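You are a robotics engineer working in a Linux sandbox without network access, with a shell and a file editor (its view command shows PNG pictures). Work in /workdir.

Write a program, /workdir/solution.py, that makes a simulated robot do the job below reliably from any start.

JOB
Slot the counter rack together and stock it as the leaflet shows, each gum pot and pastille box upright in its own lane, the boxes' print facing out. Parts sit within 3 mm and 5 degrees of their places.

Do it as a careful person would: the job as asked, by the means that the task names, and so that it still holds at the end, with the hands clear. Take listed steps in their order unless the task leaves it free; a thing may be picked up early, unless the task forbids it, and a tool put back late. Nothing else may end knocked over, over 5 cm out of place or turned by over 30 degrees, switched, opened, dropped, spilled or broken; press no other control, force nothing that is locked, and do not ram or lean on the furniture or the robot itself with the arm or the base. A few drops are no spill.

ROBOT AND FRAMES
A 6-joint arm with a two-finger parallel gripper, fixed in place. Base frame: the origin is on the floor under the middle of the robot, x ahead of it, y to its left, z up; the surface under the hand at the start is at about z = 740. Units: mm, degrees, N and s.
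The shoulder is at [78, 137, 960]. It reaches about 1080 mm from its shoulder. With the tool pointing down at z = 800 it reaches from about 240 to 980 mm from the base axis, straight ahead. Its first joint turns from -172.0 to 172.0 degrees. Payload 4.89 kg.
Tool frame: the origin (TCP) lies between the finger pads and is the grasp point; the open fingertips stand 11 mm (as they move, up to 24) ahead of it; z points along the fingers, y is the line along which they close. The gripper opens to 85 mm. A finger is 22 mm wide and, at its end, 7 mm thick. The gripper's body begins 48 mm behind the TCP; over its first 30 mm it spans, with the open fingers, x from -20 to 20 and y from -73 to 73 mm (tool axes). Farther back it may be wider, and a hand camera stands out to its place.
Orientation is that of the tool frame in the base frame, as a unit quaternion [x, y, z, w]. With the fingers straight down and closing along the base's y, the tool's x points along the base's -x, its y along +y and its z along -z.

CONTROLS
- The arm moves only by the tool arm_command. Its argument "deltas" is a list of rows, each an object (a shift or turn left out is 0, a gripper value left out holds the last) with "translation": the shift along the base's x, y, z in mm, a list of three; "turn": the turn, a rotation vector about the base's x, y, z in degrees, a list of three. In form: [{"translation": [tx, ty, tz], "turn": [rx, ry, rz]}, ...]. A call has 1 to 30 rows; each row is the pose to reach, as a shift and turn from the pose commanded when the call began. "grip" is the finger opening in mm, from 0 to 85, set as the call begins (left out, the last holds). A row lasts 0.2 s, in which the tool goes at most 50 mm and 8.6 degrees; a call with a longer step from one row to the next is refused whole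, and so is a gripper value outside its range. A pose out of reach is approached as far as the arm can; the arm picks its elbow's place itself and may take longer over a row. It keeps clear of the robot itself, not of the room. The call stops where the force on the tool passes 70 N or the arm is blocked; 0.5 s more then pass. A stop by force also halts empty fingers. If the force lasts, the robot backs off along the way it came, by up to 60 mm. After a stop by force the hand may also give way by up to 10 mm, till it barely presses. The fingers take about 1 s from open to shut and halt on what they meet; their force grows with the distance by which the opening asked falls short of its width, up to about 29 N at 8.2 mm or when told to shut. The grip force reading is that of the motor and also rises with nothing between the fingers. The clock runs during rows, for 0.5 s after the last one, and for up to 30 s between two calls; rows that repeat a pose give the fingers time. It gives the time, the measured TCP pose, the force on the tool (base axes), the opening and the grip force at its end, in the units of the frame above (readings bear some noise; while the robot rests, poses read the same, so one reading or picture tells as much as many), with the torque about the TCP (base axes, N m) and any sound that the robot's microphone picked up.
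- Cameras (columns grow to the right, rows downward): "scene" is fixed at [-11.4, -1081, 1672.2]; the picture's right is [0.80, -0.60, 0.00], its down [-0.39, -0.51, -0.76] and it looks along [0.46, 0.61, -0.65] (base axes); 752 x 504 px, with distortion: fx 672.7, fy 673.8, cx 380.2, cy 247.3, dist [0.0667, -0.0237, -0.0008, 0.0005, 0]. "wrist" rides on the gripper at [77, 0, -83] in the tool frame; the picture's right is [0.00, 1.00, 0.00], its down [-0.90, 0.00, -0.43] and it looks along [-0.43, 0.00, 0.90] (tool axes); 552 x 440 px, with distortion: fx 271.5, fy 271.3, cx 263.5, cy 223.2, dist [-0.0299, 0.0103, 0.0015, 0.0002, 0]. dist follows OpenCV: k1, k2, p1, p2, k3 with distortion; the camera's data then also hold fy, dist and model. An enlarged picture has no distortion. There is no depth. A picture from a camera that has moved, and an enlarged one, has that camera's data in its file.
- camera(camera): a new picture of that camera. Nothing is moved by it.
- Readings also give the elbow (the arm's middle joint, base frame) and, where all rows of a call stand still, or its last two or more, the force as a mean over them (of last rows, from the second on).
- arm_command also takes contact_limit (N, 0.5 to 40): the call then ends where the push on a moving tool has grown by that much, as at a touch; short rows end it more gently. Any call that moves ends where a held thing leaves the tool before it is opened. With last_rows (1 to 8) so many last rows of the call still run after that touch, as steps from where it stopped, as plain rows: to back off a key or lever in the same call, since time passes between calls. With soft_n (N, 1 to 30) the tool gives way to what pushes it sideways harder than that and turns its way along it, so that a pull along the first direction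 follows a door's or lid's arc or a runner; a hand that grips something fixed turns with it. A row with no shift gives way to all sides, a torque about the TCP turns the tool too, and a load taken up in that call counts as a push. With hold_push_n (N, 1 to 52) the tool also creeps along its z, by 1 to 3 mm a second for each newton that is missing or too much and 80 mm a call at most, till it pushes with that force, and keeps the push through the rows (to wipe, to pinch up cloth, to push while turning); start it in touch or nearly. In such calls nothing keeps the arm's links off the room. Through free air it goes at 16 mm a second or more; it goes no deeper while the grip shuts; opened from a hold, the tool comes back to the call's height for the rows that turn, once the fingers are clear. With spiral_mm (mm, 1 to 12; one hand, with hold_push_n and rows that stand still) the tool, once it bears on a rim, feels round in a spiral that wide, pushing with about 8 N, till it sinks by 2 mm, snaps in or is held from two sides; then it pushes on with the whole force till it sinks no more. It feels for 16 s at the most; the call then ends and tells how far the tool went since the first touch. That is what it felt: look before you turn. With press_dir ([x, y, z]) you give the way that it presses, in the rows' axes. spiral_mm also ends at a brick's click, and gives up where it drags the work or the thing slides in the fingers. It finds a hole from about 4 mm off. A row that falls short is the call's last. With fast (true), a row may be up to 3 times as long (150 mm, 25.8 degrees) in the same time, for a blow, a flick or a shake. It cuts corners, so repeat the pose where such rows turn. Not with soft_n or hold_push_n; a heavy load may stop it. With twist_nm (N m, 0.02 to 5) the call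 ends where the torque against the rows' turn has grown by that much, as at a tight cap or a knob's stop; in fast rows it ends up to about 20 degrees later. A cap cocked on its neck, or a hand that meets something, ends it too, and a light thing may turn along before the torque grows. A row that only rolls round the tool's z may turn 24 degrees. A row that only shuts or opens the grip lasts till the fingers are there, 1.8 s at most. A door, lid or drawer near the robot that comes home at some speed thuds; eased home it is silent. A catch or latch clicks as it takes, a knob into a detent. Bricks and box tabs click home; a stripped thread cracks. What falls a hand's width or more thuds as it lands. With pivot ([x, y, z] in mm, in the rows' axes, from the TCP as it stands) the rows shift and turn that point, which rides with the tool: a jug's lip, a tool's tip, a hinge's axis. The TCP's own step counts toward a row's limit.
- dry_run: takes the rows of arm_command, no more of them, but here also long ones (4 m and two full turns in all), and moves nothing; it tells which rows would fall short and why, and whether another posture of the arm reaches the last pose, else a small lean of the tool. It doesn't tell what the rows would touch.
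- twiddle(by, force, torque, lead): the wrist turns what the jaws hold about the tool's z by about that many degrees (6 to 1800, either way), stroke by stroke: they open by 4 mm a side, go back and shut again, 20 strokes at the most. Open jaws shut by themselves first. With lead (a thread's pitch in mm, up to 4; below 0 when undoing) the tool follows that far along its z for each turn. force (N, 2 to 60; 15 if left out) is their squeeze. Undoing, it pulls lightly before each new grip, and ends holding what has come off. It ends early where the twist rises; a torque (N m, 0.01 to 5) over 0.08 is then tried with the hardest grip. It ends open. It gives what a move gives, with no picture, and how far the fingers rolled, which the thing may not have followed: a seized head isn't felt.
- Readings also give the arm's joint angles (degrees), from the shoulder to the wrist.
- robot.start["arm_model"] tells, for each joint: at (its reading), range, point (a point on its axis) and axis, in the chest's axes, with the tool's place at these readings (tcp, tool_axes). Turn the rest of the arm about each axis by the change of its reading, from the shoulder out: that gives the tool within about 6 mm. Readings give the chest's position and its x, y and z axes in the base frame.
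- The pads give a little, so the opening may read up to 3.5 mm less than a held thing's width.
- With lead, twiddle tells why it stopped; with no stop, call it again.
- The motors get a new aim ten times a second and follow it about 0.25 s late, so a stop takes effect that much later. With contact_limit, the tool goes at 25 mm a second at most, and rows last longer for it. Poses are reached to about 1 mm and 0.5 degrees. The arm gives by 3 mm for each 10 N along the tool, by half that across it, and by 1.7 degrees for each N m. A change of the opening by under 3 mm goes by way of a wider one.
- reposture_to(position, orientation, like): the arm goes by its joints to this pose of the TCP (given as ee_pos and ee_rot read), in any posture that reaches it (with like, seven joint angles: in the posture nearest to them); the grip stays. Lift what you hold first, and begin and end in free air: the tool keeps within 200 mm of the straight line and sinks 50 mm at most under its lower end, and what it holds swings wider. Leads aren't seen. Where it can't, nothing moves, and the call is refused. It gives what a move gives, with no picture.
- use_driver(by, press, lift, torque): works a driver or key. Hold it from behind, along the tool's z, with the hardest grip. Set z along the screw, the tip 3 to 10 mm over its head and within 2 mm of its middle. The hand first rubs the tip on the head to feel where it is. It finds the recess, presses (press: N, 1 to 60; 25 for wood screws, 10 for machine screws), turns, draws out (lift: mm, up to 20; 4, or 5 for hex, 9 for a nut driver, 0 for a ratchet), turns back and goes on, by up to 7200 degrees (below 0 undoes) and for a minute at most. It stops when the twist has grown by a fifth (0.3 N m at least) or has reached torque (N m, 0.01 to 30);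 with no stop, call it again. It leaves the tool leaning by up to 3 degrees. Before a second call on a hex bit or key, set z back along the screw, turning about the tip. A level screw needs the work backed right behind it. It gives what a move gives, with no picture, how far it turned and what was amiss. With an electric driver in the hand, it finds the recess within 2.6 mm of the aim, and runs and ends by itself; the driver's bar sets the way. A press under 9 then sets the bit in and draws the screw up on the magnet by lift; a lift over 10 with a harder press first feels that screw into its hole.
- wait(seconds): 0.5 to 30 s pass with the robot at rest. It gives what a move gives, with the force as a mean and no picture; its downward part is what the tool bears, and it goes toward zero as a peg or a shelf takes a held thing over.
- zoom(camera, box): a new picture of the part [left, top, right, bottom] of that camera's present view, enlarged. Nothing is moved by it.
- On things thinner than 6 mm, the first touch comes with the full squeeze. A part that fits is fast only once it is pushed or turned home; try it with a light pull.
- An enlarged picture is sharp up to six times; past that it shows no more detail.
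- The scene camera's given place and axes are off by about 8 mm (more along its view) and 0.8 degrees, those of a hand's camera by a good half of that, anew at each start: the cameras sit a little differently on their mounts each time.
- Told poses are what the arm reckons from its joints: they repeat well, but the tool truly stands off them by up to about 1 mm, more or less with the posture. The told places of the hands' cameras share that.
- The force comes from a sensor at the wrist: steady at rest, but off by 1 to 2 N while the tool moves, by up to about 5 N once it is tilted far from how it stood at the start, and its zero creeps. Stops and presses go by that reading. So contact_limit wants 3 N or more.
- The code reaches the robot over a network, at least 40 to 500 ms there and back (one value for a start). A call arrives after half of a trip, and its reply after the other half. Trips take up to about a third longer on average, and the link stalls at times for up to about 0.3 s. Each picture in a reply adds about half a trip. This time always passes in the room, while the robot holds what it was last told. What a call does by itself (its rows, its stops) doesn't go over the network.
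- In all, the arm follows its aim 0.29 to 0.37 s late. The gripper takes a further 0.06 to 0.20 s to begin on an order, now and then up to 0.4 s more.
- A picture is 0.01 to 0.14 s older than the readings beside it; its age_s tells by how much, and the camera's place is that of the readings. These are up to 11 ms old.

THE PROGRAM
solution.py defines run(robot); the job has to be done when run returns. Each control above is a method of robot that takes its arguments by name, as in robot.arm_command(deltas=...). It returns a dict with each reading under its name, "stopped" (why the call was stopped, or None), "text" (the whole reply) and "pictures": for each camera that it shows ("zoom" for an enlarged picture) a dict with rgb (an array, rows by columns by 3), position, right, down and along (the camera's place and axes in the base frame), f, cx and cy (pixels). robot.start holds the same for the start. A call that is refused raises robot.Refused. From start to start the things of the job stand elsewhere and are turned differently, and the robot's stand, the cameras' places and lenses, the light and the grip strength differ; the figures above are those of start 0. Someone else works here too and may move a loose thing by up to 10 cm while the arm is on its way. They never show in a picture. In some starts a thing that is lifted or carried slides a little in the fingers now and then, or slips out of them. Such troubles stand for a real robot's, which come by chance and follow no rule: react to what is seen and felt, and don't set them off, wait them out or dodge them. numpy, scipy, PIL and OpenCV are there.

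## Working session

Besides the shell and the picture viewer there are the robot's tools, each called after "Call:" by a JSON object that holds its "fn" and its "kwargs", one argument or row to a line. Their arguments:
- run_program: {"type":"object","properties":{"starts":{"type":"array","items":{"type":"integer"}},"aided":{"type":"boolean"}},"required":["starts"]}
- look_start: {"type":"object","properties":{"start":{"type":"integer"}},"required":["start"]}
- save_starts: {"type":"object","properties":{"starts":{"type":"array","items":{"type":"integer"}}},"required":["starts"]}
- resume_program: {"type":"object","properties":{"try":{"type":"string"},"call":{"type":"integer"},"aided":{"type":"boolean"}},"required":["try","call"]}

Start 0 reads:
clock: 0.0
ee_pos: [608.5, 61.6, 1059.0]
ee_rot: [0.0, 1.0, 0.0, 0.0]
ft_force: [0.0, 0.0, 0.0]
ft_torque: [0.0, 0.0, 0.0]
grip_width: 85.3
finger_force: 0.1
joint angles: [-7.7, 7.0, 0.0, 94.9, 101.8, 90.0, -7.7]
elbow: [111.9, -0.1, 1382.1]
chest position: [0.0, 0.0, 960.0]
chest axes: [[1.0, 0.0004, 0.0], [-0.0004, 1.0, 0.0], [0.0, 0.0, 1.0]]
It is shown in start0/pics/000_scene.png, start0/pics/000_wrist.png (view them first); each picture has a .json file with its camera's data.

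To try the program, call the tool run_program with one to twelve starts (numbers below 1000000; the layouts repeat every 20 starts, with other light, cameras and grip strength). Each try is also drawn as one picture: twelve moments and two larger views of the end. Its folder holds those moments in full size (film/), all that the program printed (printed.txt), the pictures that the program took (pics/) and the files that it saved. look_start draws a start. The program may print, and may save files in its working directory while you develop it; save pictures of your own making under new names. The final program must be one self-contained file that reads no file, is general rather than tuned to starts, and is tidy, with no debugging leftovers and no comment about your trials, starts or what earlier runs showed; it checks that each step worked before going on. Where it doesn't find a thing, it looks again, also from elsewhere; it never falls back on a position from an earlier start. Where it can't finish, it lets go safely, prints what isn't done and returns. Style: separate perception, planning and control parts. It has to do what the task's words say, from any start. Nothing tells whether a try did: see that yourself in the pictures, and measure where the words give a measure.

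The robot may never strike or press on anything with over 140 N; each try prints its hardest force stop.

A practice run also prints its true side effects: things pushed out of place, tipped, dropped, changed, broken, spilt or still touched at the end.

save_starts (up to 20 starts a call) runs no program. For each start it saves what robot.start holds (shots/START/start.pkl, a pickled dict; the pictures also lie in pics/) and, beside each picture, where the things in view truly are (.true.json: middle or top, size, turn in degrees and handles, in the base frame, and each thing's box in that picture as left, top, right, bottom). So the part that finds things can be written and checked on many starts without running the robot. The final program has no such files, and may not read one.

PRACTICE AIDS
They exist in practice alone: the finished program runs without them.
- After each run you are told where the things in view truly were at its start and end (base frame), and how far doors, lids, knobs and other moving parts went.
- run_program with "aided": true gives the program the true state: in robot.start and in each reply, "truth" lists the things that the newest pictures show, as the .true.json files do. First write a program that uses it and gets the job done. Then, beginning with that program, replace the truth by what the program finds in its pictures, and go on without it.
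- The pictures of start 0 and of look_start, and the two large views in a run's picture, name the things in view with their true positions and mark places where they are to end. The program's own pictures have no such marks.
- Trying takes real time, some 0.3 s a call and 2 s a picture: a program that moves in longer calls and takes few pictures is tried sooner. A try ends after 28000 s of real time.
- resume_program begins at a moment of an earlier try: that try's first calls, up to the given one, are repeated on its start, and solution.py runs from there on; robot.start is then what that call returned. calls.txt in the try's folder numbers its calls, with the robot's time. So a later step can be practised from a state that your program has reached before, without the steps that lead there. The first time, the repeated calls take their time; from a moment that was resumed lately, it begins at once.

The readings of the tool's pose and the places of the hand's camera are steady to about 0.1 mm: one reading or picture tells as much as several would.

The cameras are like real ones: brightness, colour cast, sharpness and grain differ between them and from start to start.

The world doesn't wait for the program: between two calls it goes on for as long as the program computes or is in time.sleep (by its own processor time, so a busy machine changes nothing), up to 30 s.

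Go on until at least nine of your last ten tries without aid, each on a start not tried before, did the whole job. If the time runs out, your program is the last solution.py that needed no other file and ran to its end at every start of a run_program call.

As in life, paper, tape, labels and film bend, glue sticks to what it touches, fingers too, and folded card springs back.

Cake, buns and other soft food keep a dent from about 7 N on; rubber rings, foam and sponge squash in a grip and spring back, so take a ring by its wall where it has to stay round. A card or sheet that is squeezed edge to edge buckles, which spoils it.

```bash
cd /workdir; ls -laR . | head -50; cat start0/pics/*.json; nproc; free -g; python3 -c "import sys,cv2,numpy,scipy;print(sys.version,cv2.__version__,numpy.__version__,scipy.__version__)"
```

```text
.:
total 16
drwxr-xr-x  4 agent agent 4096 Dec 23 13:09 .
drwxr-xr-x 22 root  root  4096 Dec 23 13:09 ..
drwxr-xr-x  2 agent agent 4096 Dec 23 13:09 pics
drwxr-xr-x  3 agent agent 4096 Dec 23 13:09 start0

./pics:
total 8
drwxr-xr-x 2 agent agent 4096 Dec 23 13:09 .
drwxr-xr-x 4 agent agent 4096 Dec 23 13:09 ..

./start0:
total 12
drwxr-xr-x 3 agent agent 4096 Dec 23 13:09 .
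drwxr-xr-x 4 agent agent 4096 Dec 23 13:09 ..
drwxr-xr-x 2 agent agent 4096 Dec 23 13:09 pics

./start0/pics:
total 932
drwxr-xr-x 2 agent agent   4096 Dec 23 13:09 .
drwxr-xr-x 3 agent agent   4096 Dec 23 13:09 ..
-rw-r--r-- 1 agent agent    277 Jan  1  1970 000_scene.json
-rw-r--r-- 1 agent agent 593831 Jan  1  1970 000_scene.png
-rw-r--r-- 1 agent agent    268 Jan  1  1970 000_wrist.json
-rw-r--r-- 1 agent agent 340948 Jan  1  1970 000_wrist.png
{"position": [-11.4, -1081.0, 1672.2], "right": [0.7973, -0.6035, 0.0], "down": [-0.3896, -0.5147, -0.7637], "along": [0.4609, 0.6089, -0.6456], "f": 672.7, "cx": 380.2, "cy": 247.3, "fy": 673.8, "dist": [0.0667, -0.0237, -0.0008, 0.0005, 0], "model": "radial", "age_s": 0.036}{"position": [531.3, 61.2, 1141.8], "right": [-0.0012, 1.0, -0.0], "down": [0.9031, 0.0011, 0.4295], "along": [0.4295, 0.0006, -0.9031], "f": 271.5, "cx": 263.5, "cy": 223.2, "fy": 271.3, "dist": [-0.0299, 0.0103, 0.0015, 0.0002, 0], "model": "radial", "age_s": 0.039}2
               total        used        free      shared  buff/cache   available
Mem:               3           0           3           0           0           3
Swap:              0           0           0
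3.13.15 (main, Aug  5 2026, 12:25:43) [GCC 15.3.0] 4.12.0 2.3.5 1.16.1
```

View /workdir/start0/pics/000_scene.png

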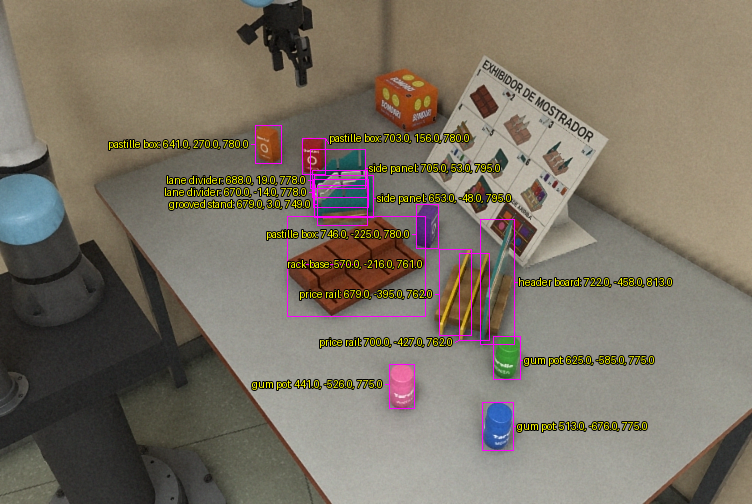

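View /workdir/start0/pics/000_wrist.png

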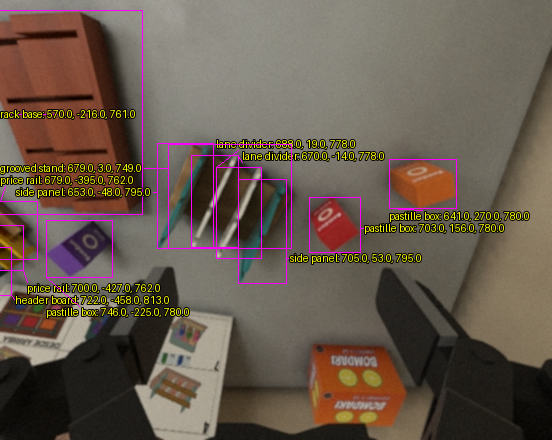

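Call:
{"fn": "save_starts", "kwargs": {
  "starts": [0,1,2,3,4,5,6,7,8,9,10,11,12,13,14,15,16,17,18,19]
}}

```text
shots/0: start.pkl, pics/000_scene.true.json, pics/000_wrist.true.json
shots/1: start.pkl, pics/000_scene.true.json, pics/000_wrist.true.json
shots/2: start.pkl, pics/000_scene.true.json, pics/000_wrist.true.json
shots/3: start.pkl, pics/000_scene.true.json, pics/000_wrist.true.json
shots/4: start.pkl, pics/000_scene.true.json, pics/000_wrist.true.json
shots/5: start.pkl, pics/000_scene.true.json, pics/000_wrist.true.json
shots/6: start.pkl, pics/000_scene.true.json, pics/000_wrist.true.json
shots/7: start.pkl, pics/000_scene.true.json, pics/000_wrist.true.json
shots/8: start.pkl, pics/000_scene.true.json, pics/000_wrist.true.json
shots/9: start.pkl, pics/000_scene.true.json, pics/000_wrist.true.json
shots/10: start.pkl, pics/000_scene.true.json, pics/000_wrist.true.json
shots/11: start.pkl, pics/000_scene.true.json, pics/000_wrist.true.json
shots/12: start.pkl, pics/000_scene.true.json, pics/000_wrist.true.json
shots/13: start.pkl, pics/000_scene.true.json, pics/000_wrist.true.json
shots/14: start.pkl, pics/000_scene.true.json, pics/000_wrist.true.json
shots/15: start.pkl, pics/000_scene.true.json, pics/000_wrist.true.json
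shots/16: start.pkl, pics/000_scene.true.json, pics/000_wrist.true.json
shots/17: start.pkl, pics/000_scene.true.json, pics/000_wrist.true.json
shots/18: start.pkl, pics/000_scene.true.json, pics/000_wrist.true.json
shots/19: start.pkl, pics/000_scene.true.json, pics/000_wrist.true.json
```

```bash
cd /workdir; ls -R shots | head -30; cat shots/0/pics/*scene*.true.json; cat shots/0/*.true.json
```

```text
shots:
0
1
10
11
12
13
14
15
16
17
18
19
2
3
4
5
6
7
8
9

shots/0:
pics
start.pkl

shots/0/pics:
000_scene.json
000_scene.png
000_scene.true.json
{"time_s": 0.0, "things": [{"name": "rack base", "centre": [570.0, -216.0, 761.0], "size": [236.0, 148.0, 43.0], "yaw": 2.0, "tilt": 0, "foot_top_z": [740.0, 783.0], "box": [287, 216, 425, 316]}, {"name": "side panel", "centre": [705.0, 53.0, 795.0], "size": [130.0, 5.0, 94.0], "yaw": -27.0, "tilt": 0, "foot_top_z": [748.0, 842.0], "box": [310, 149, 365, 188]}, {"name": "lane divider", "centre": [670.0, -14.0, 778.0], "size": [130.0, 5.0, 61.0], "yaw": -27.0, "tilt": 0, "foot_top_z": [748.0, 809.0], "box": [313, 179, 368, 207]}, {"name": "lane divider", "centre": [688.0, 19.0, 778.0], "size": [130.0, 5.0, 61.0], "yaw": -27.0, "tilt": 0, "foot_top_z": [748.0, 809.0], "box": [312, 170, 367, 197]}, {"name": "side panel", "centre": [653.0, -48.0, 795.0], "size": [130.0, 5.0, 94.0], "yaw": -27.0, "tilt": 0, "foot_top_z": [748.0, 842.0], "box": [314, 175, 373, 217]}, {"name": "price rail", "centre": [679.0, -395.0, 762.0], "size": [224.0, 5.0, 28.0], "yaw": 34.0, "tilt": 0, "foot_top_z": [748.0, 776.0], "box": [439, 249, 471, 335]}, {"name": "price rail", "centre": [700.0, -427.0, 762.0], "size": [224.0, 5.0, 28.0], "yaw": 34.0, "tilt": 0, "foot_top_z": [748.0, 776.0], "box": [459, 253, 489, 340]}, {"name": "header board", "centre":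 [722.0, -458.0, 813.0], "size": [224.0, 5.0, 130.0], "yaw": 34.0, "tilt": 0, "foot_top_z": [748.0, 878.0], "box": [480, 219, 514, 344]}, {"name": "gum pot", "centre": [441.0, -526.0, 775.0], "size": [40.0, 40.0, 70.0], "yaw": 79.0, "tilt": 0, "foot_top_z": [740.0, 810.0], "box": [389, 364, 414, 408]}, {"name": "gum pot", "centre": [625.0, -585.0, 775.0], "size": [40.0, 40.0, 70.0], "yaw": -167.0, "tilt": 0, "foot_top_z": [740.0, 810.0], "box": [493, 336, 520, 379]}, {"name": "gum pot", "centre": [513.0, -676.0, 775.0], "size": [40.0, 40.0, 70.0], "yaw": -89.0, "tilt": 0, "foot_top_z": [740.0, 810.0], "box": [482, 402, 513, 450]}, {"name": "pastille box", "centre": [641.0, 270.0, 780.0], "size": [46.0, 32.0, 80.0], "yaw": -69.0, "tilt": 0, "foot_top_z": [740.0, 820.0], "box": [255, 125, 281, 163]}, {"name": "pastille box", "centre": [703.0, 156.0, 780.0], "size": [46.0, 32.0, 80.0], "yaw": -47.0, "tilt": 0, "foot_top_z": [740.0, 820.0], "box": [302, 138, 325, 174]}, {"name": "pastille box", "centre": [746.0, -225.0, 780.0], "size": [46.0, 32.0, 80.0], "yaw": 31.0, "tilt": 0, "foot_top_z": [740.0, 820.0], "box": [416, 204, 438, 248]}, {"name": "grooved stand", "centre": [679.0, 3.0, 749.0], "size": [158.0, 100.0, 18.0], "yaw": -117.0, "tilt": 0, "foot_top_z": [740.0, 758.0], "box": [317, 185, 367, 225]}]}cat: 'shots/0/*.true.json': No such file or directory
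```

```bash
cd /workdir; python3 -c "
import pickle,json
s=pickle.load(open('shots/0/start.pkl','rb'))
for k,v in s.items():
    if k!='pictures': print(k,repr(v))
    else:
        for c,p in v.items(): print(c,{a:(b if a!='rgb' else b.shape) for a,b in p.items()})
for i in range(20):
    s=pickle.load(open(f'shots/{i}/start.pkl','rb'))
    print('---',i,s['ee_pos'],s['ee_rot'],s['pictures']['scene']['position'],s['pictures']['scene']['f'],s['pictures']['wrist']['f'],s['pictures']['wrist']['rgb'].shape, s.get('chest position'))
    for t in json.load(open(f'shots/{i}/pics/000_scene.true.json'))['things']:
        print('  ',t['name'],t['centre'],t['size'],t['yaw'],{k:v for k,v in t.items() if k not in ('name','centre','size','yaw','tilt','foot_top_z','box')} or '')
" | cut -c1-1500 | head -130
python3 -c "
import pickle,cv2,numpy as np
for k in range(5):
    ims=[pickle.load(open(f'/workdir/shots/{i}/start.pkl','rb'))['pictures']['scene']['rgb'] for i in range(4*k,4*k+4)]
    ims=[cv2.resize(i,(752,504)) for i in ims]
    cv2.imwrite(f'/workdir/pics/m{k}.png',np.vstack([np.hstack(ims[:2]),np.hstack(ims[2:])])[...,::-1])
"
```

```text
stopped None
text 'clock: 0.0\nee_pos: [608.5, 61.6, 1059.0]\nee_rot: [0.0, 1.0, 0.0, 0.0]\nft_force: [0.0, 0.0, 0.0]\nft_torque: [0.0, 0.0, 0.0]\ngrip_width: 85.3\nfinger_force: 0.1\njoint angles: [-7.7, 7.0, 0.0, 94.9, 101.8, 90.0, -7.7]\nelbow: [111.9, -0.1, 1382.1]\nchest position: [0.0, 0.0, 960.0]\nchest axes: [[1.0, 0.0004, 0.0], [-0.0004, 1.0, 0.0], [0.0, 0.0, 1.0]]'
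clock 0.0
ee_pos [608.5, 61.6, 1059.0]
ee_rot [0.0, 1.0, 0.0, 0.0]
ft_force [0.0, 0.0, 0.0]
ft_torque [0.0, 0.0, 0.0]
grip_width 85.3
finger_force 0.1
joint angles [-7.7, 7.0, 0.0, 94.9, 101.8, 90.0, -7.7]
elbow [111.9, -0.1, 1382.1]
chest position [0.0, 0.0, 960.0]
chest axes [[1.0, 0.0004, 0.0], [-0.0004, 1.0, 0.0], [0.0, 0.0, 1.0]]
scene {'position': array([  -11.4, -1081. ,  1672.2]), 'right': array([ 0.7973, -0.6035,  0.    ]), 'down': array([-0.3896, -0.5147, -0.7637]), 'along': array([ 0.4609,  0.6089, -0.6456]), 'f': 672.7, 'cx': 380.2, 'cy': 247.3, 'fy': 673.8, 'dist': array([ 0.0667, -0.0237, -0.0008,  0.0005,  0.    ]), 'model': 'radial', 'age_s': 0.036, 'rgb': (504, 752, 3)}
wrist {'position': array([ 531.3,   61.2, 1141.8]), 'right': array([-0.0012,  1.    , -0.    ]), 'down': array([0.9031, 0.0011, 0.4295]), 'along': array([ 4.295e-01,  6.000e-04, -9.031e-01]), 'f': 271.5, 'cx': 263.5, 'cy': 223.2, 'fy': 271.3, 'dist': array([-0.0299,  0.0103,  0.0015,  0.0002,  0.    ]), 'model': 'radial', 'age_s': 0.039, 'rgb': (440, 552, 3)}
arm_model {'at': [-7.67, 7.01, 0.0, 94.88, 101.85, 90.0, -7.69], 'range': [[-170.0, 170.0], [-95.0, 112.0], [0.0, 0.0], [2.0, 164.0], [-66.0, 273.0], [-170.0, 170.0], [-175.0, 175.0]], 'point': [[60.0, 0.0, 0.0], [78.4, 136.8, 0.0], [78.4, 136.8, 0.0], [112.3, 0.0, 421.8], [492.5, -51.2, 341.1], [509.4, 74.7, 341.1], [608.5, 61.4, 241.0]], 'axis': [[0.0, 0.0, 1.0], [0.1334, 0.9911, 0.0], [0.0, 0.0, 0.0], [0.1334, 0.9911, 0.0], [-0.1334, -0.9911, 0.0], [-0.9911, 0.1334, 0.0006], [-0.0006, 0.0, -1.0]], 'slides': [False, False, False, False, False, False, False], 'tcp': [608.4, 61.4, 99.0], 'tool_axes': [[-1.0, -0.0004, 0.0006], [-0.0004, 1.0, 0.0], [-0.0006, 0.0, -1.0]]}
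--- 0 [608.5, 61.6, 1059.0] [0.0, 1.0, 0.0, 0.0] [  -11.4 -1081.   1672.2] 672.7 271.5 (440, 552, 3) [0.0, 0.0, 960.0]
   rack base [570.0, -216.0, 761.0] [236.0, 148.0, 43.0] 2.0 
   side panel [705.0, 53.0, 795.0] [130.0, 5.0, 94.0] -27.0 
   lane divider [670.0, -14.0, 778.0] [130.0, 5.0, 61.0] -27.0 
   lane divider [688.0, 19.0, 778.0] [130.0, 5.0, 61.0] -27.0 
   side panel [653.0, -48.0, 795.0] [130.0, 5.0, 94.0] -27.0 
   price rail [679.0, -395.0, 762.0] [224.0, 5.0, 28.0] 34.0 
   price rail [700.0, -427.0, 762.0] [224.0, 5.0, 28.0] 34.0 
   header board [722.0, -458.0, 813.0] [224.0, 5.0, 130.0] 34.0 
   gum pot [441.0, -526.0, 775.0] [40.0, 40.0, 70.0] 79.0 
   gum pot [625.0, -585.0, 775.0] [40.0, 40.0, 70.0] -167.0 
   gum pot [513.0, -676.0, 775.0] [40.0, 40.0, 70.0] -89.0 
   pastille box [641.0, 270.0, 780.0] [46.0, 32.0, 80.0] -69.0 
   pastille box [703.0, 156.0, 780.0] [46.0, 32.0, 80.0] -47.0 
   pastille box [746.0, -225.0, 780.0] [46.0, 32.0, 80.0] 31.0 
   grooved stand [679.0, 3.0, 749.0] [158.0, 100.0, 18.0] -117.0 
--- 1 [559.4, 39.9, 1026.8] [0.0, 1.0, 0.0, 0.0] [ -58.1 -409.5 1471.6] 672.7 271.5 (440, 552, 3) [0.0, 0.1, 960.0]
   rack base [600.0, 236.0, 761.0] [236.0, 148.0, 43.0] 31.0 
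   side panel [496.0, 534.0, 795.0] [130.0, 5.0, 94.0] 3.0 
   lane divider [500.0, 458.0, 778.0] [130.0, 5.0, 61.0] 3.0 
   lane divider [498.0, 496.0, 778.0] [130.0, 5.0, 61.0] 3.0 
   side panel [502.0, 420.0, 795.0] [130.0, 5.0, 94.0] 3.0 
   price rail [711.0, 36.0, 762.0] [224.0, 5.0, 28.0] 8.0 
   price rail [716.0, -1.0, 762.0] [224.0, 5.0, 28.0] 8.0 
   header board [721.0, -39.0, 813.0] [224.0, 5.0, 130.0] 8.0 
   gum pot [531.0, -262.0, 775.0] [40.0, 40.0, 70.0] -45.0 
   gum pot [776.0, -268.0, 775.0] [40.0, 40.0, 70.0] 61.0 
   gum pot [589.0, -154.0, 775.0] [40.0, 40.0, 70.0] -115.0 
   pastille box [616.0, 575.0, 780.0] [46.0, 32.0, 80.0] -155.0 
   pastille box [707.0, 502.0, 780.0] [46.0, 32.0, 80.0] -73.0 
   pastille box [538.0, 654.0, 780.0] [46.0, 32.0, 80.0] 89.0 
   grooved stand [716.0, -1.0, 749.0] [120.0, 150.0, 18.0] -82.0 
--- 2 [533.0, 204.4, 1025.5] [0.0, 1.0, 0.0, 0.0] [  181.8 -1266.8  1711.8] 672.7 271.5 (440, 552, 3) [0.1, -0.0, 960.2]
   rack base [637.0, -206.0, 761.0] [236.0, 148.0, 43.0] 20.0 
   side panel [584.0, 114.0, 795.0] [130.0, 5.0, 94.0] 20.0 
   lane divider [610.0, 43.0, 778.0] [130.0, 5.0, 61.0] 20.0 
   lane divider [597.0, 79.0, 778.0] [130.0, 5.0, 61.0] 20.0 
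   side panel [624.0, 7.0, 795.0] [130.0, 5.0, 94.0] 20.0 
   price rail [562.0, -384.0, 762.0] [224.0, 5.0, 28.0] -3.0 
   price rail [560.0, -422.0, 762.0] [224.0, 5.0, 28.0] -3.0 
   header board [558.0, -460.0, 813.0] [224.0, 5.0, 130.0] -3.0 
   gum pot [677.0, -765.0, 775.0] [40.0, 40.0, 70.0] 30.0 
   gum pot [693.0, -653.0, 775.0] [40.0, 40.0, 70.0] -104.0 
   gum pot [606.0, -525.0, 775.0] [40.0, 40.0, 70.0] 8.0 
   pastille box [864.0, 34.0, 780.0] [46.0, 32.0, 80.0] -51.0 
   pastille box [710.0, 235.0, 780.0] [46.0, 32.0, 80.0] -172.0 
   pastille box [844.0, -212.0, 780.0] [46.0, 32.0, 80.0] 87.0 
   grooved stand [604.0, 61.0, 749.0] [158.0, 100.0, 18.0] -70.0 
--- 3 [470.0, -324.5, 1089.7] [-0.001, 1.0, -0.001, 0.0] [ 328.   373.2 1687.7] 550.5 271.5 (440, 552, 3) [0.0, 0.1, 960.1]
   rack base [551.0, -123.0, 761.0] [236.0, 148.0, 43.0] -84.0 
   side panel [565.0, 187.0, 795.0] [130.0, 5.0, 94.0] 16.0 
   lane divider [586.0, 114.0, 778.0] [130.0, 5.0, 61.0] 16.0 
   lane divider [575.0, 150.0, 778.0] [130.0, 5.0, 61.0] 16.0 
   side panel [596.0, 77.0, 795.0] [130.0, 5.0, 94.0] 16.0 
   price rail [490.0, -335.0, 762.0] [224.0, 5.0, 28.0] 32.0 
   price rail [510.0, -367.0, 762.0] [224.0, 5.0, 28.0] 32.0 
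   header board [530.0, -399.0, 813.0] [224.0, 5.0, 130.0] 32.0 
   gum pot [580.0, -567.0, 775.0] [40.0, 40.0, 70.0] 59.0 
   gum pot [804.0, -174.0, 775.0] [40.0, 40.0, 70.0] -48.0 
   gum pot [728.0, -501.0, 775.0] [40.0, 40.0, 70.0] -130.0 
   pastille box [389.0, 191.0, 780.0] [46.0, 32.0, 80.0] 82.0 
   pastille box [704.0, 27.0, 780.0] [46.0, 32.0, 80.0] 49.0 
   pastille box [724.0, 307.0, 780.0] [46.0, 32.0, 80.0] 155.0 
   grooved stand [510.0, -367.0, 749.0] [120.0, 150.0, 18.0] -58.0 
--- 4 [382.8, -296.0, 1018.7] [0.0, 1.0, -0.001, 0.0] [ 465.3 -754.1 1608. ] 531.8 271.5 (440, 552, 3) [-0.1, 0.0, 959.9]
   rack base [550.0, -237.0, 761.0] [236.0, 148.0, 43.0] -11.0 
   side panel [641.0, 107.0, 795.0] [130.0, 5.0, 94.0] 23.0 
   lane divider [671.0, 37.0, 778.0] [130.0, 5.0, 61.0] 23.0 
   lane divider [656.0, 72.0, 778.0] [130.0, 5.0, 61.0] 23.0 
   side panel [686.0, 2.0, 795.0] [130.0, 5.0, 94.0] 23.0 
   price rail [824.0, -313.0, 762.0] [224.0, 5.0, 28.0] 35.0 
   price rail [846.0, -344.0, 762.0] [224.0, 5.0, 28.0] 35.0 
   header board [868.0, -375.0, 813.0] [224.0, 5.0, 130.0] 35.0 
   gum pot [611.0, -395.0, 775.0] [40.0, 40.0, 70.0] -137.0 
   gum pot [892.0, -530.0, 775.0] [40.0, 40.0, 70.0] -85.0 
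   gum pot [682.0, -571.0, 775.0] [40.0, 40.0, 70.0] 123.0 
   pastille box [750.0, -172.0, 780.0] [46.0, 32.0, 80.0] -147.0 
   pastille box [661.0, 182.0, 780.0] [46.0, 32.0, 80.0] 179.0 
   pastille box [831.0, 131.0, 780.0] [46.0, 32.0, 80.0] 142.0 
--- 5 [594.7, -20.9, 1064.4] [0.0, 1.0, 0.0, 0.001] [  -7.  -686.9 1512. ] 653.9 271.5 (440, 552, 3) [0.2, -0.0, 960.0]
   rack base [606.0, -167.0, 761.0] [236.0, 148.0, 43.0] 156.0 
   side panel [626.0, 132.0, 795.0] [130.0, 5.0, 94.0] 1.0 
   lane divider [628.0, 56.0, 778.0] [130.0, 5.0, 61.0] 1.0 
   lane divider [627.0, 94.0, 778.0] [130.0, 5.0, 61.0] 1.0 
   side panel [628.0, 18.0, 795.0] [130.0, 5.0, 94.0] 1.0 
   price rail [756.0, -336.0, 762.0] [224.0, 5.0, 28.0] -7.0 
   price rail [751.0, -374.0, 762.0] [224.0, 5.0, 28.0] -7.0 
   header board [746.0, -412.0, 813.0] [224.0, 5.0, 130.0] -7.0 
   gum pot [870.0, -592.0, 775.0] [40.0, 40.0, 70.0] 175.0 
   gum pot [478.0, -449.0, 775.0] [40.0, 40.0, 70.0] -61.0 
   gum pot [849.0, -516.0, 775.0] [40.0, 40.0, 70.0] 31.0 
   pastille box [840.0, -92.0, 780.0] [46.0, 32.0, 80.0] 3.0 
   pastille box [773.0, 198.0, 780.0] [46.0, 32.0, 80.0] -17.0 
   pastille box [861.0, 47.0, 780.0] [46.0, 32.0, 80.0] 97.0 
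   grooved stand [627.0, 75.0, 749.0] [158.0, 100.0, 18.0] -89.0 
--- 6 [596.3, 72.8, 1046.8] [-0.001, 1.0, 0.0, 0.0] [ 181.8 -847.6 1557.4] 504.4 271.5 (440, 552, 3) [-0.2, 0.1, 959.7]
   rack base [692.0, -329.0, 761.0] [236.0, 148.0, 43.0] 82.0 
   side panel [419.0, -47.0, 795.0] [130.0, 5.0, 94.0] 20.0 
   lane divider [445.0, -118.0, 778.0] [130.0, 5.0, 61.0] 20.0 
   lane divider [432.0, -82.0, 778.0] [130.0, 5.0, 61.0] 20.0 
   side panel [458.0, -154.0, 795.0] [130.0, 5.0, 94.0] 20.0 
   price rail [620.0, -500.0, 762.0] [224.0, 5.0, 28.0] 1.0 
   price rail [620.0, -538.0, 762.0] [224.0, 5.0, 28.0] 1.0 
   header board [621.0, -576.0, 813.0] [224.0, 5.0, 130.0] 1.0 
   gum pot [552.0, -720.0, 775.0] [40.0, 40.0, 70.0] -64.0 
   gum pot [465.0, -598.0, 775.0] [40.0, 40.0, 70.0] -97.0 
   gum pot [518.0, -388.0, 775.0] [40.0, 40.0, 70.0] -94.0 
   pastille box [719.0, -134.0, 780.0] [46.0, 32.0, 80.0] 130.0 
   pastille box [747.0, -43.0, 780.0] [46.0, 32.0, 80.0] 19.0 
   pastille box [488.0, 53.0, 780.0] [46.0, 32.0, 80.0] 174.0 
   grooved stand [438.0, -100.0, 749.0] [158.0, 100.0, 18.0] -70.0 
--- 7 [571.4, -133.9, 1095.2] [0.0, 1.0, 0.0, 0.0] [ 260.9 -659.2 1651.5] 511.5 271.5 (440, 552, 3) [-0.0, 0.1, 959.9]
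   rack base [505.0, -234.0, 761.0] [236.0, 148.0, 43.0] -100.0 
   side panel [527.0, 99.0, 795.0] [130.0, 5.0, 94.0] 13.0 
```

View /workdir/pics/m0.png

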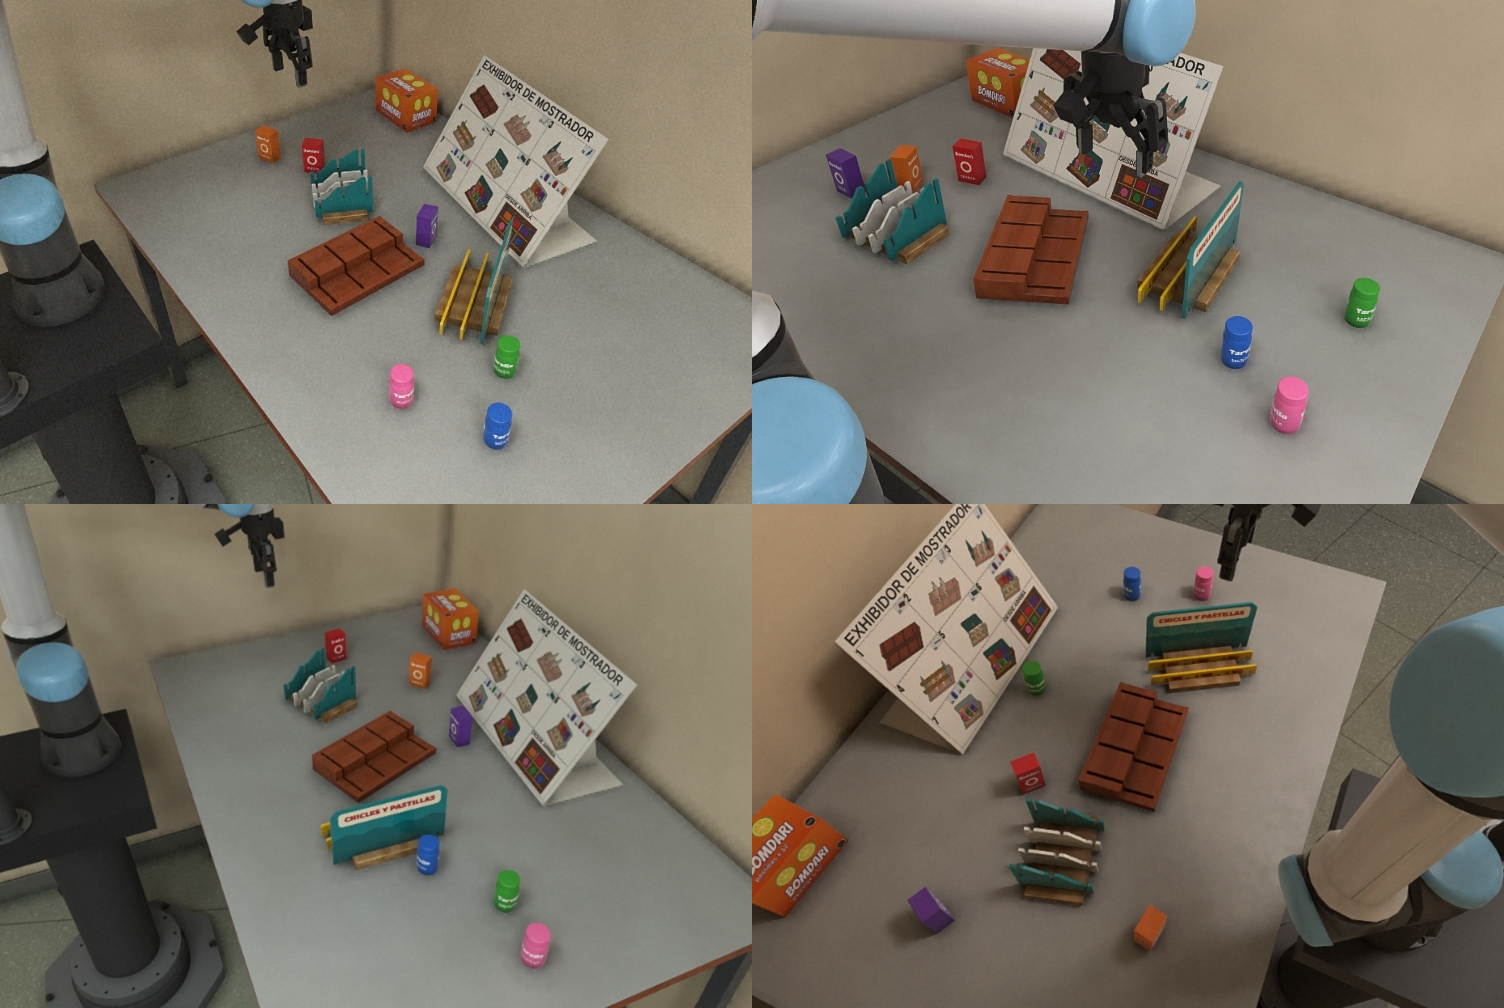

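View /workdir/pics/m1.png

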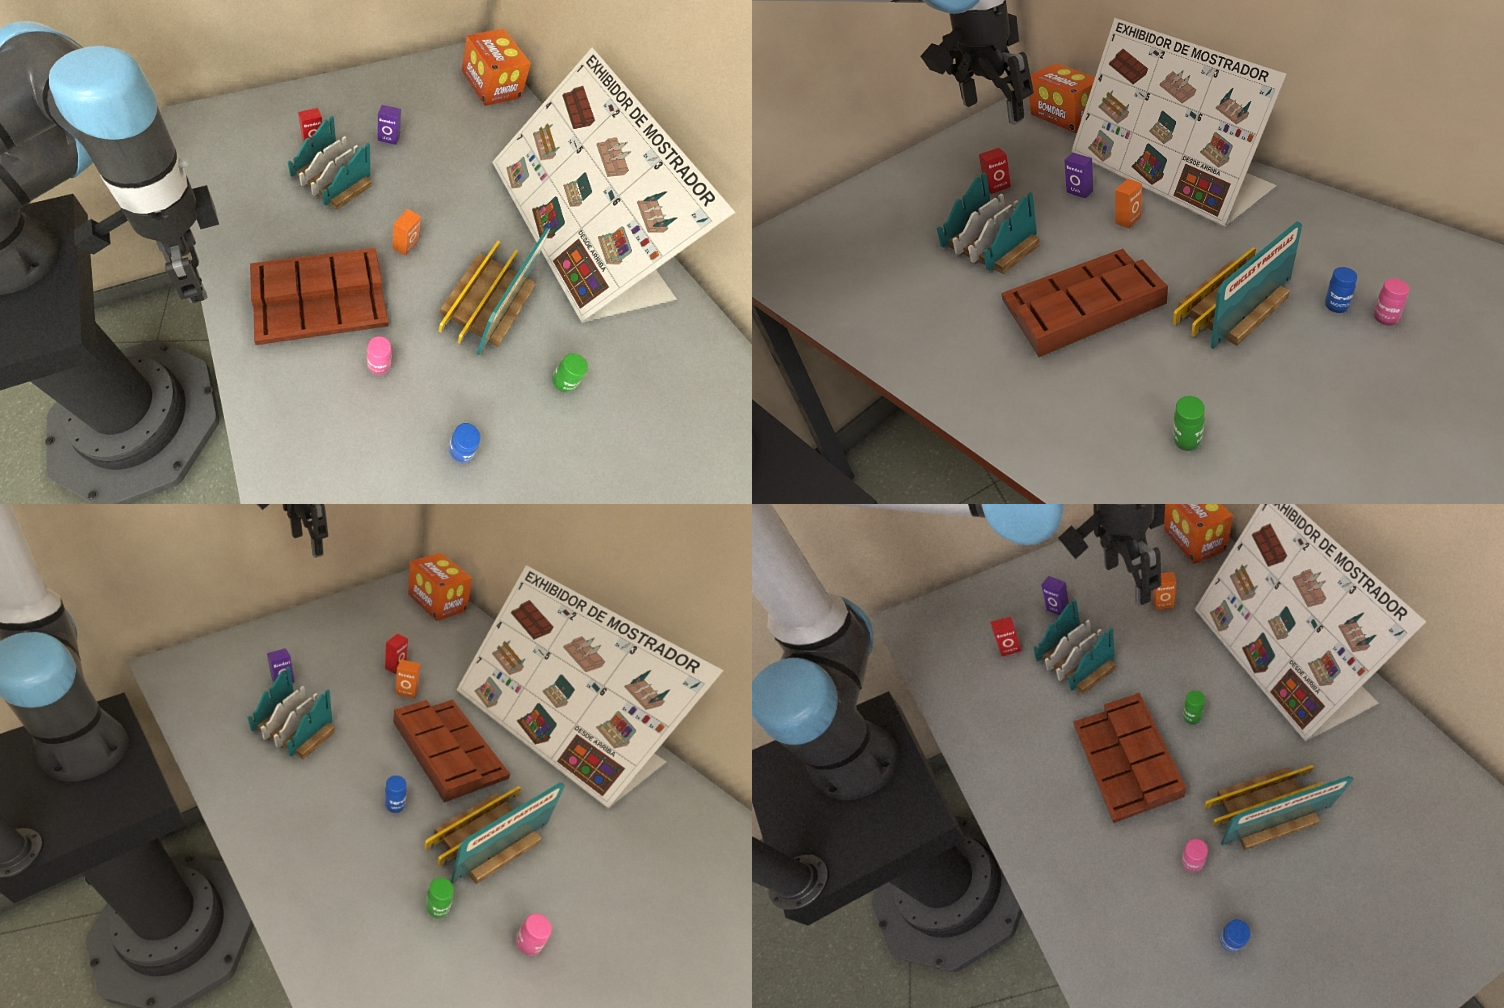

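View /workdir/pics/m2.png

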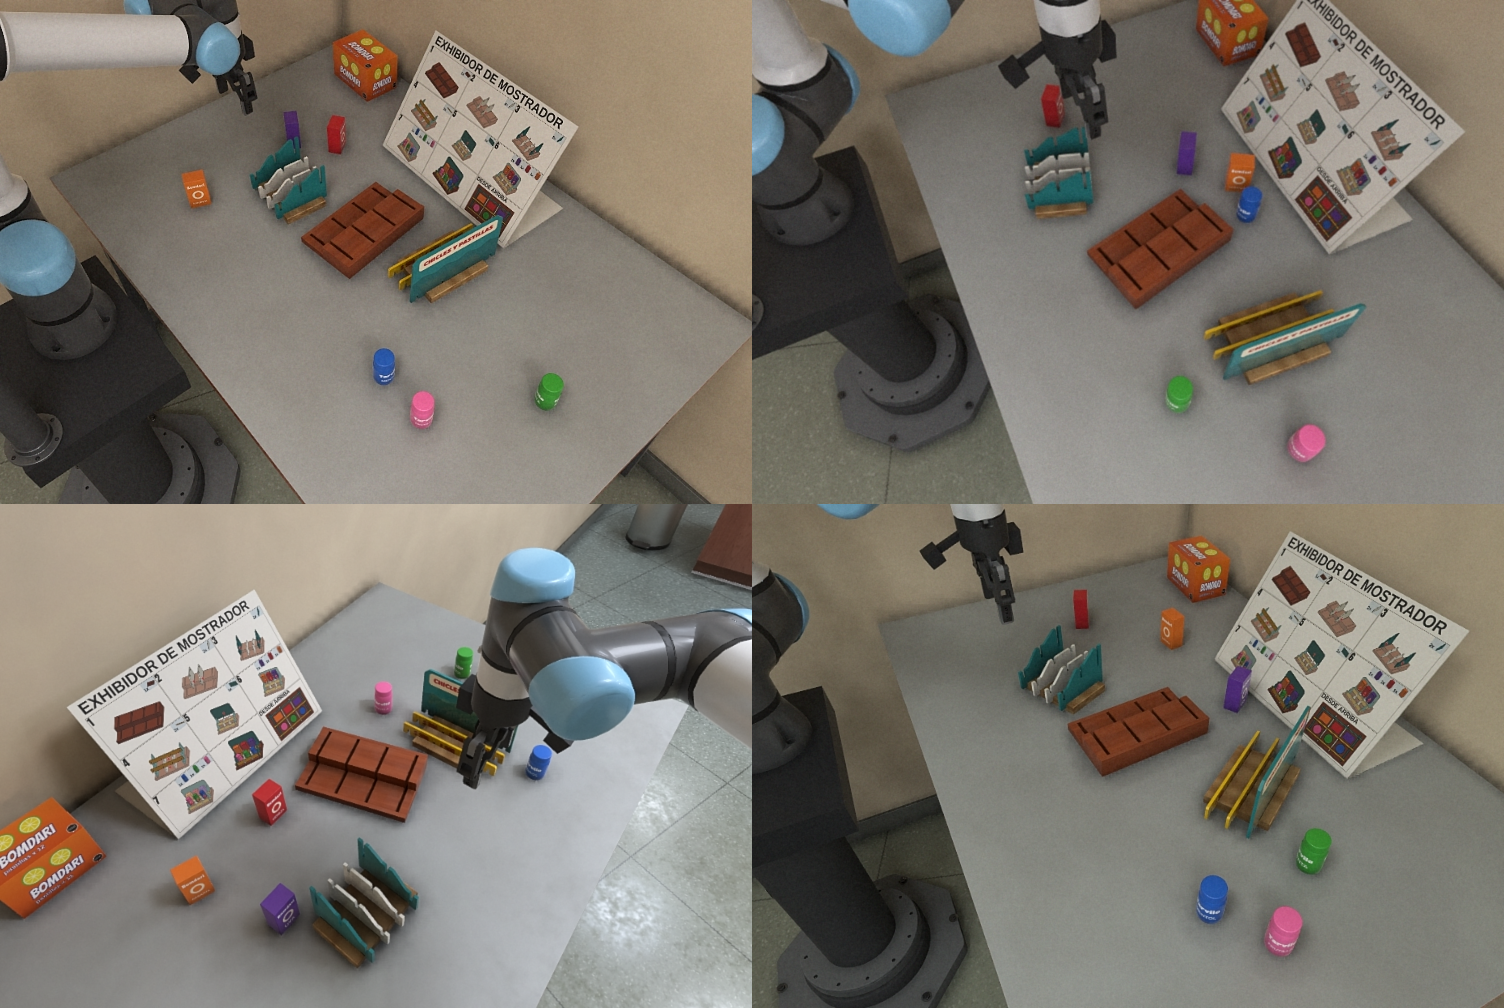

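View /workdir/pics/m3.png

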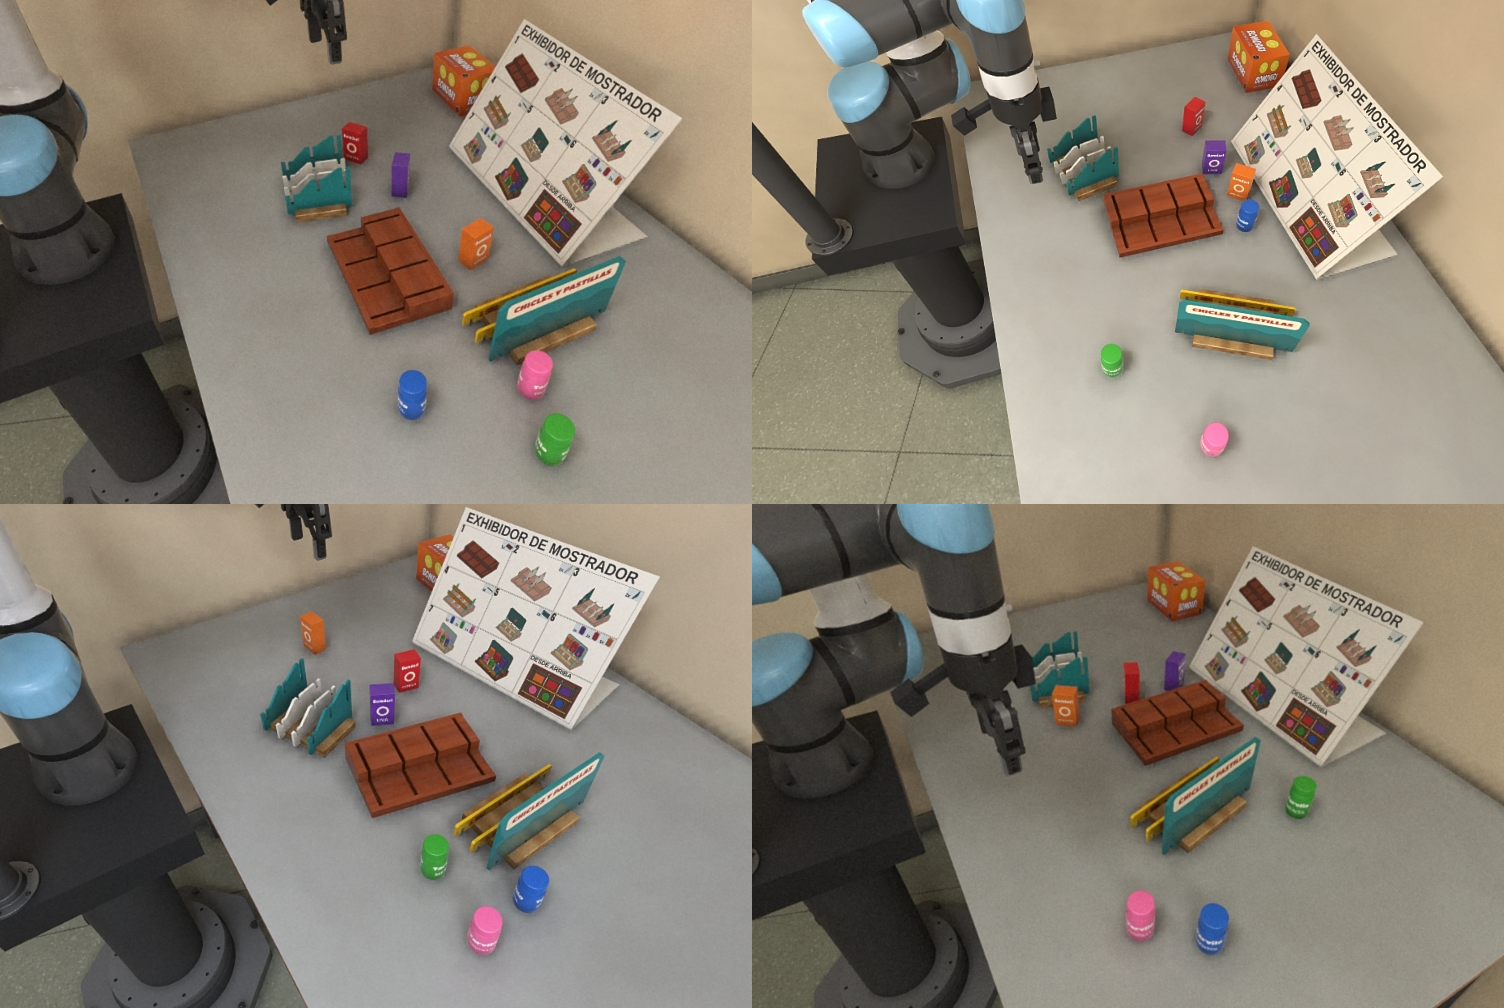

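View /workdir/pics/m4.png

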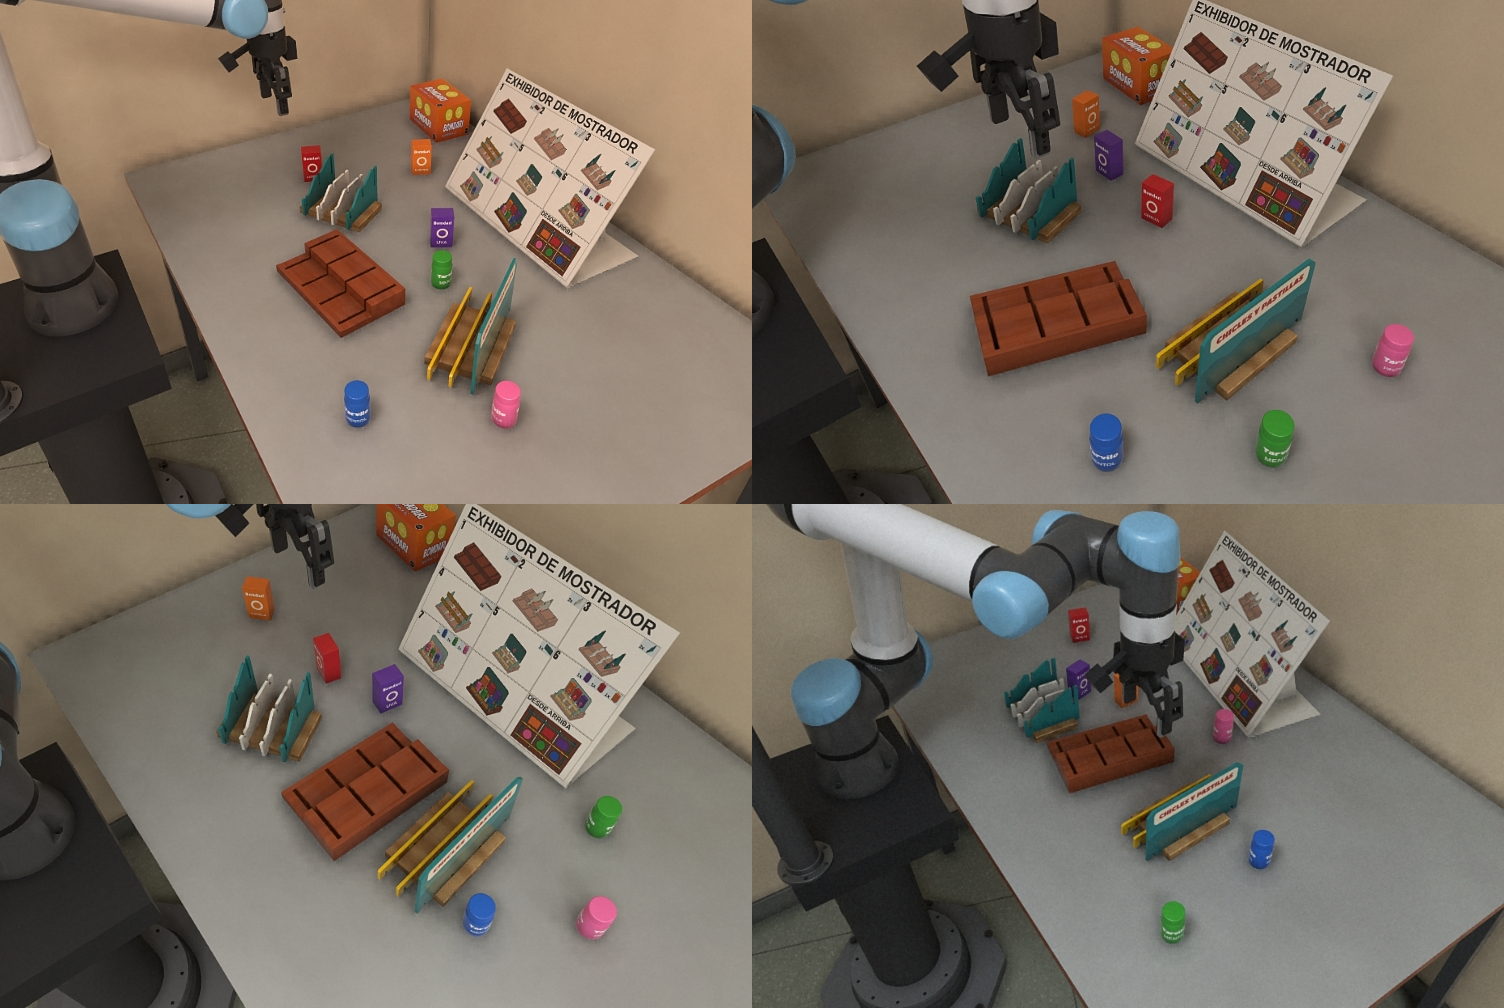

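```bash
cd /workdir; cat > solution.py <<'EOF'
import numpy as np, pickle, cv2
from scipy.spatial.transform import Rotation as Rot
def run(robot):
    st=robot.start
    print(st.get('truth'))
    r=robot.zoom(camera='scene',box=[345,10,540,230])
    print(r['text']); print({k:(v if k!='rgb' else v.shape) for k,v in r['pictures']['zoom'].items()})
    r=robot.arm_command(deltas=[{'translation':[20*i,-20*i,0],'turn':[0,-3*i,0]} for i in range(1,11)])
    print(r['text'], r['pictures'].keys(), r.keys())
    r=robot.camera(camera='wrist')
    r=robot.zoom(camera='wrist',box=[0,0,552,440])
    print(r['text']); print({k:(v if k!='rgb' else v.shape) for k,v in r['pictures']['zoom'].items()})
    r=robot.zoom(camera='wrist',box=[100,100,300,200])
    print(r['text']); print({k:(v if k!='rgb' else v.shape) for k,v in r['pictures']['zoom'].items()})
    r=robot.zoom(camera='wrist',box=[200,150,250,200])
    print(r['text']); print({k:(v if k!='rgb' else v.shape) for k,v in r['pictures']['zoom'].items()})
    print(r.get('truth'))
EOF
```

```text
(no output)
```

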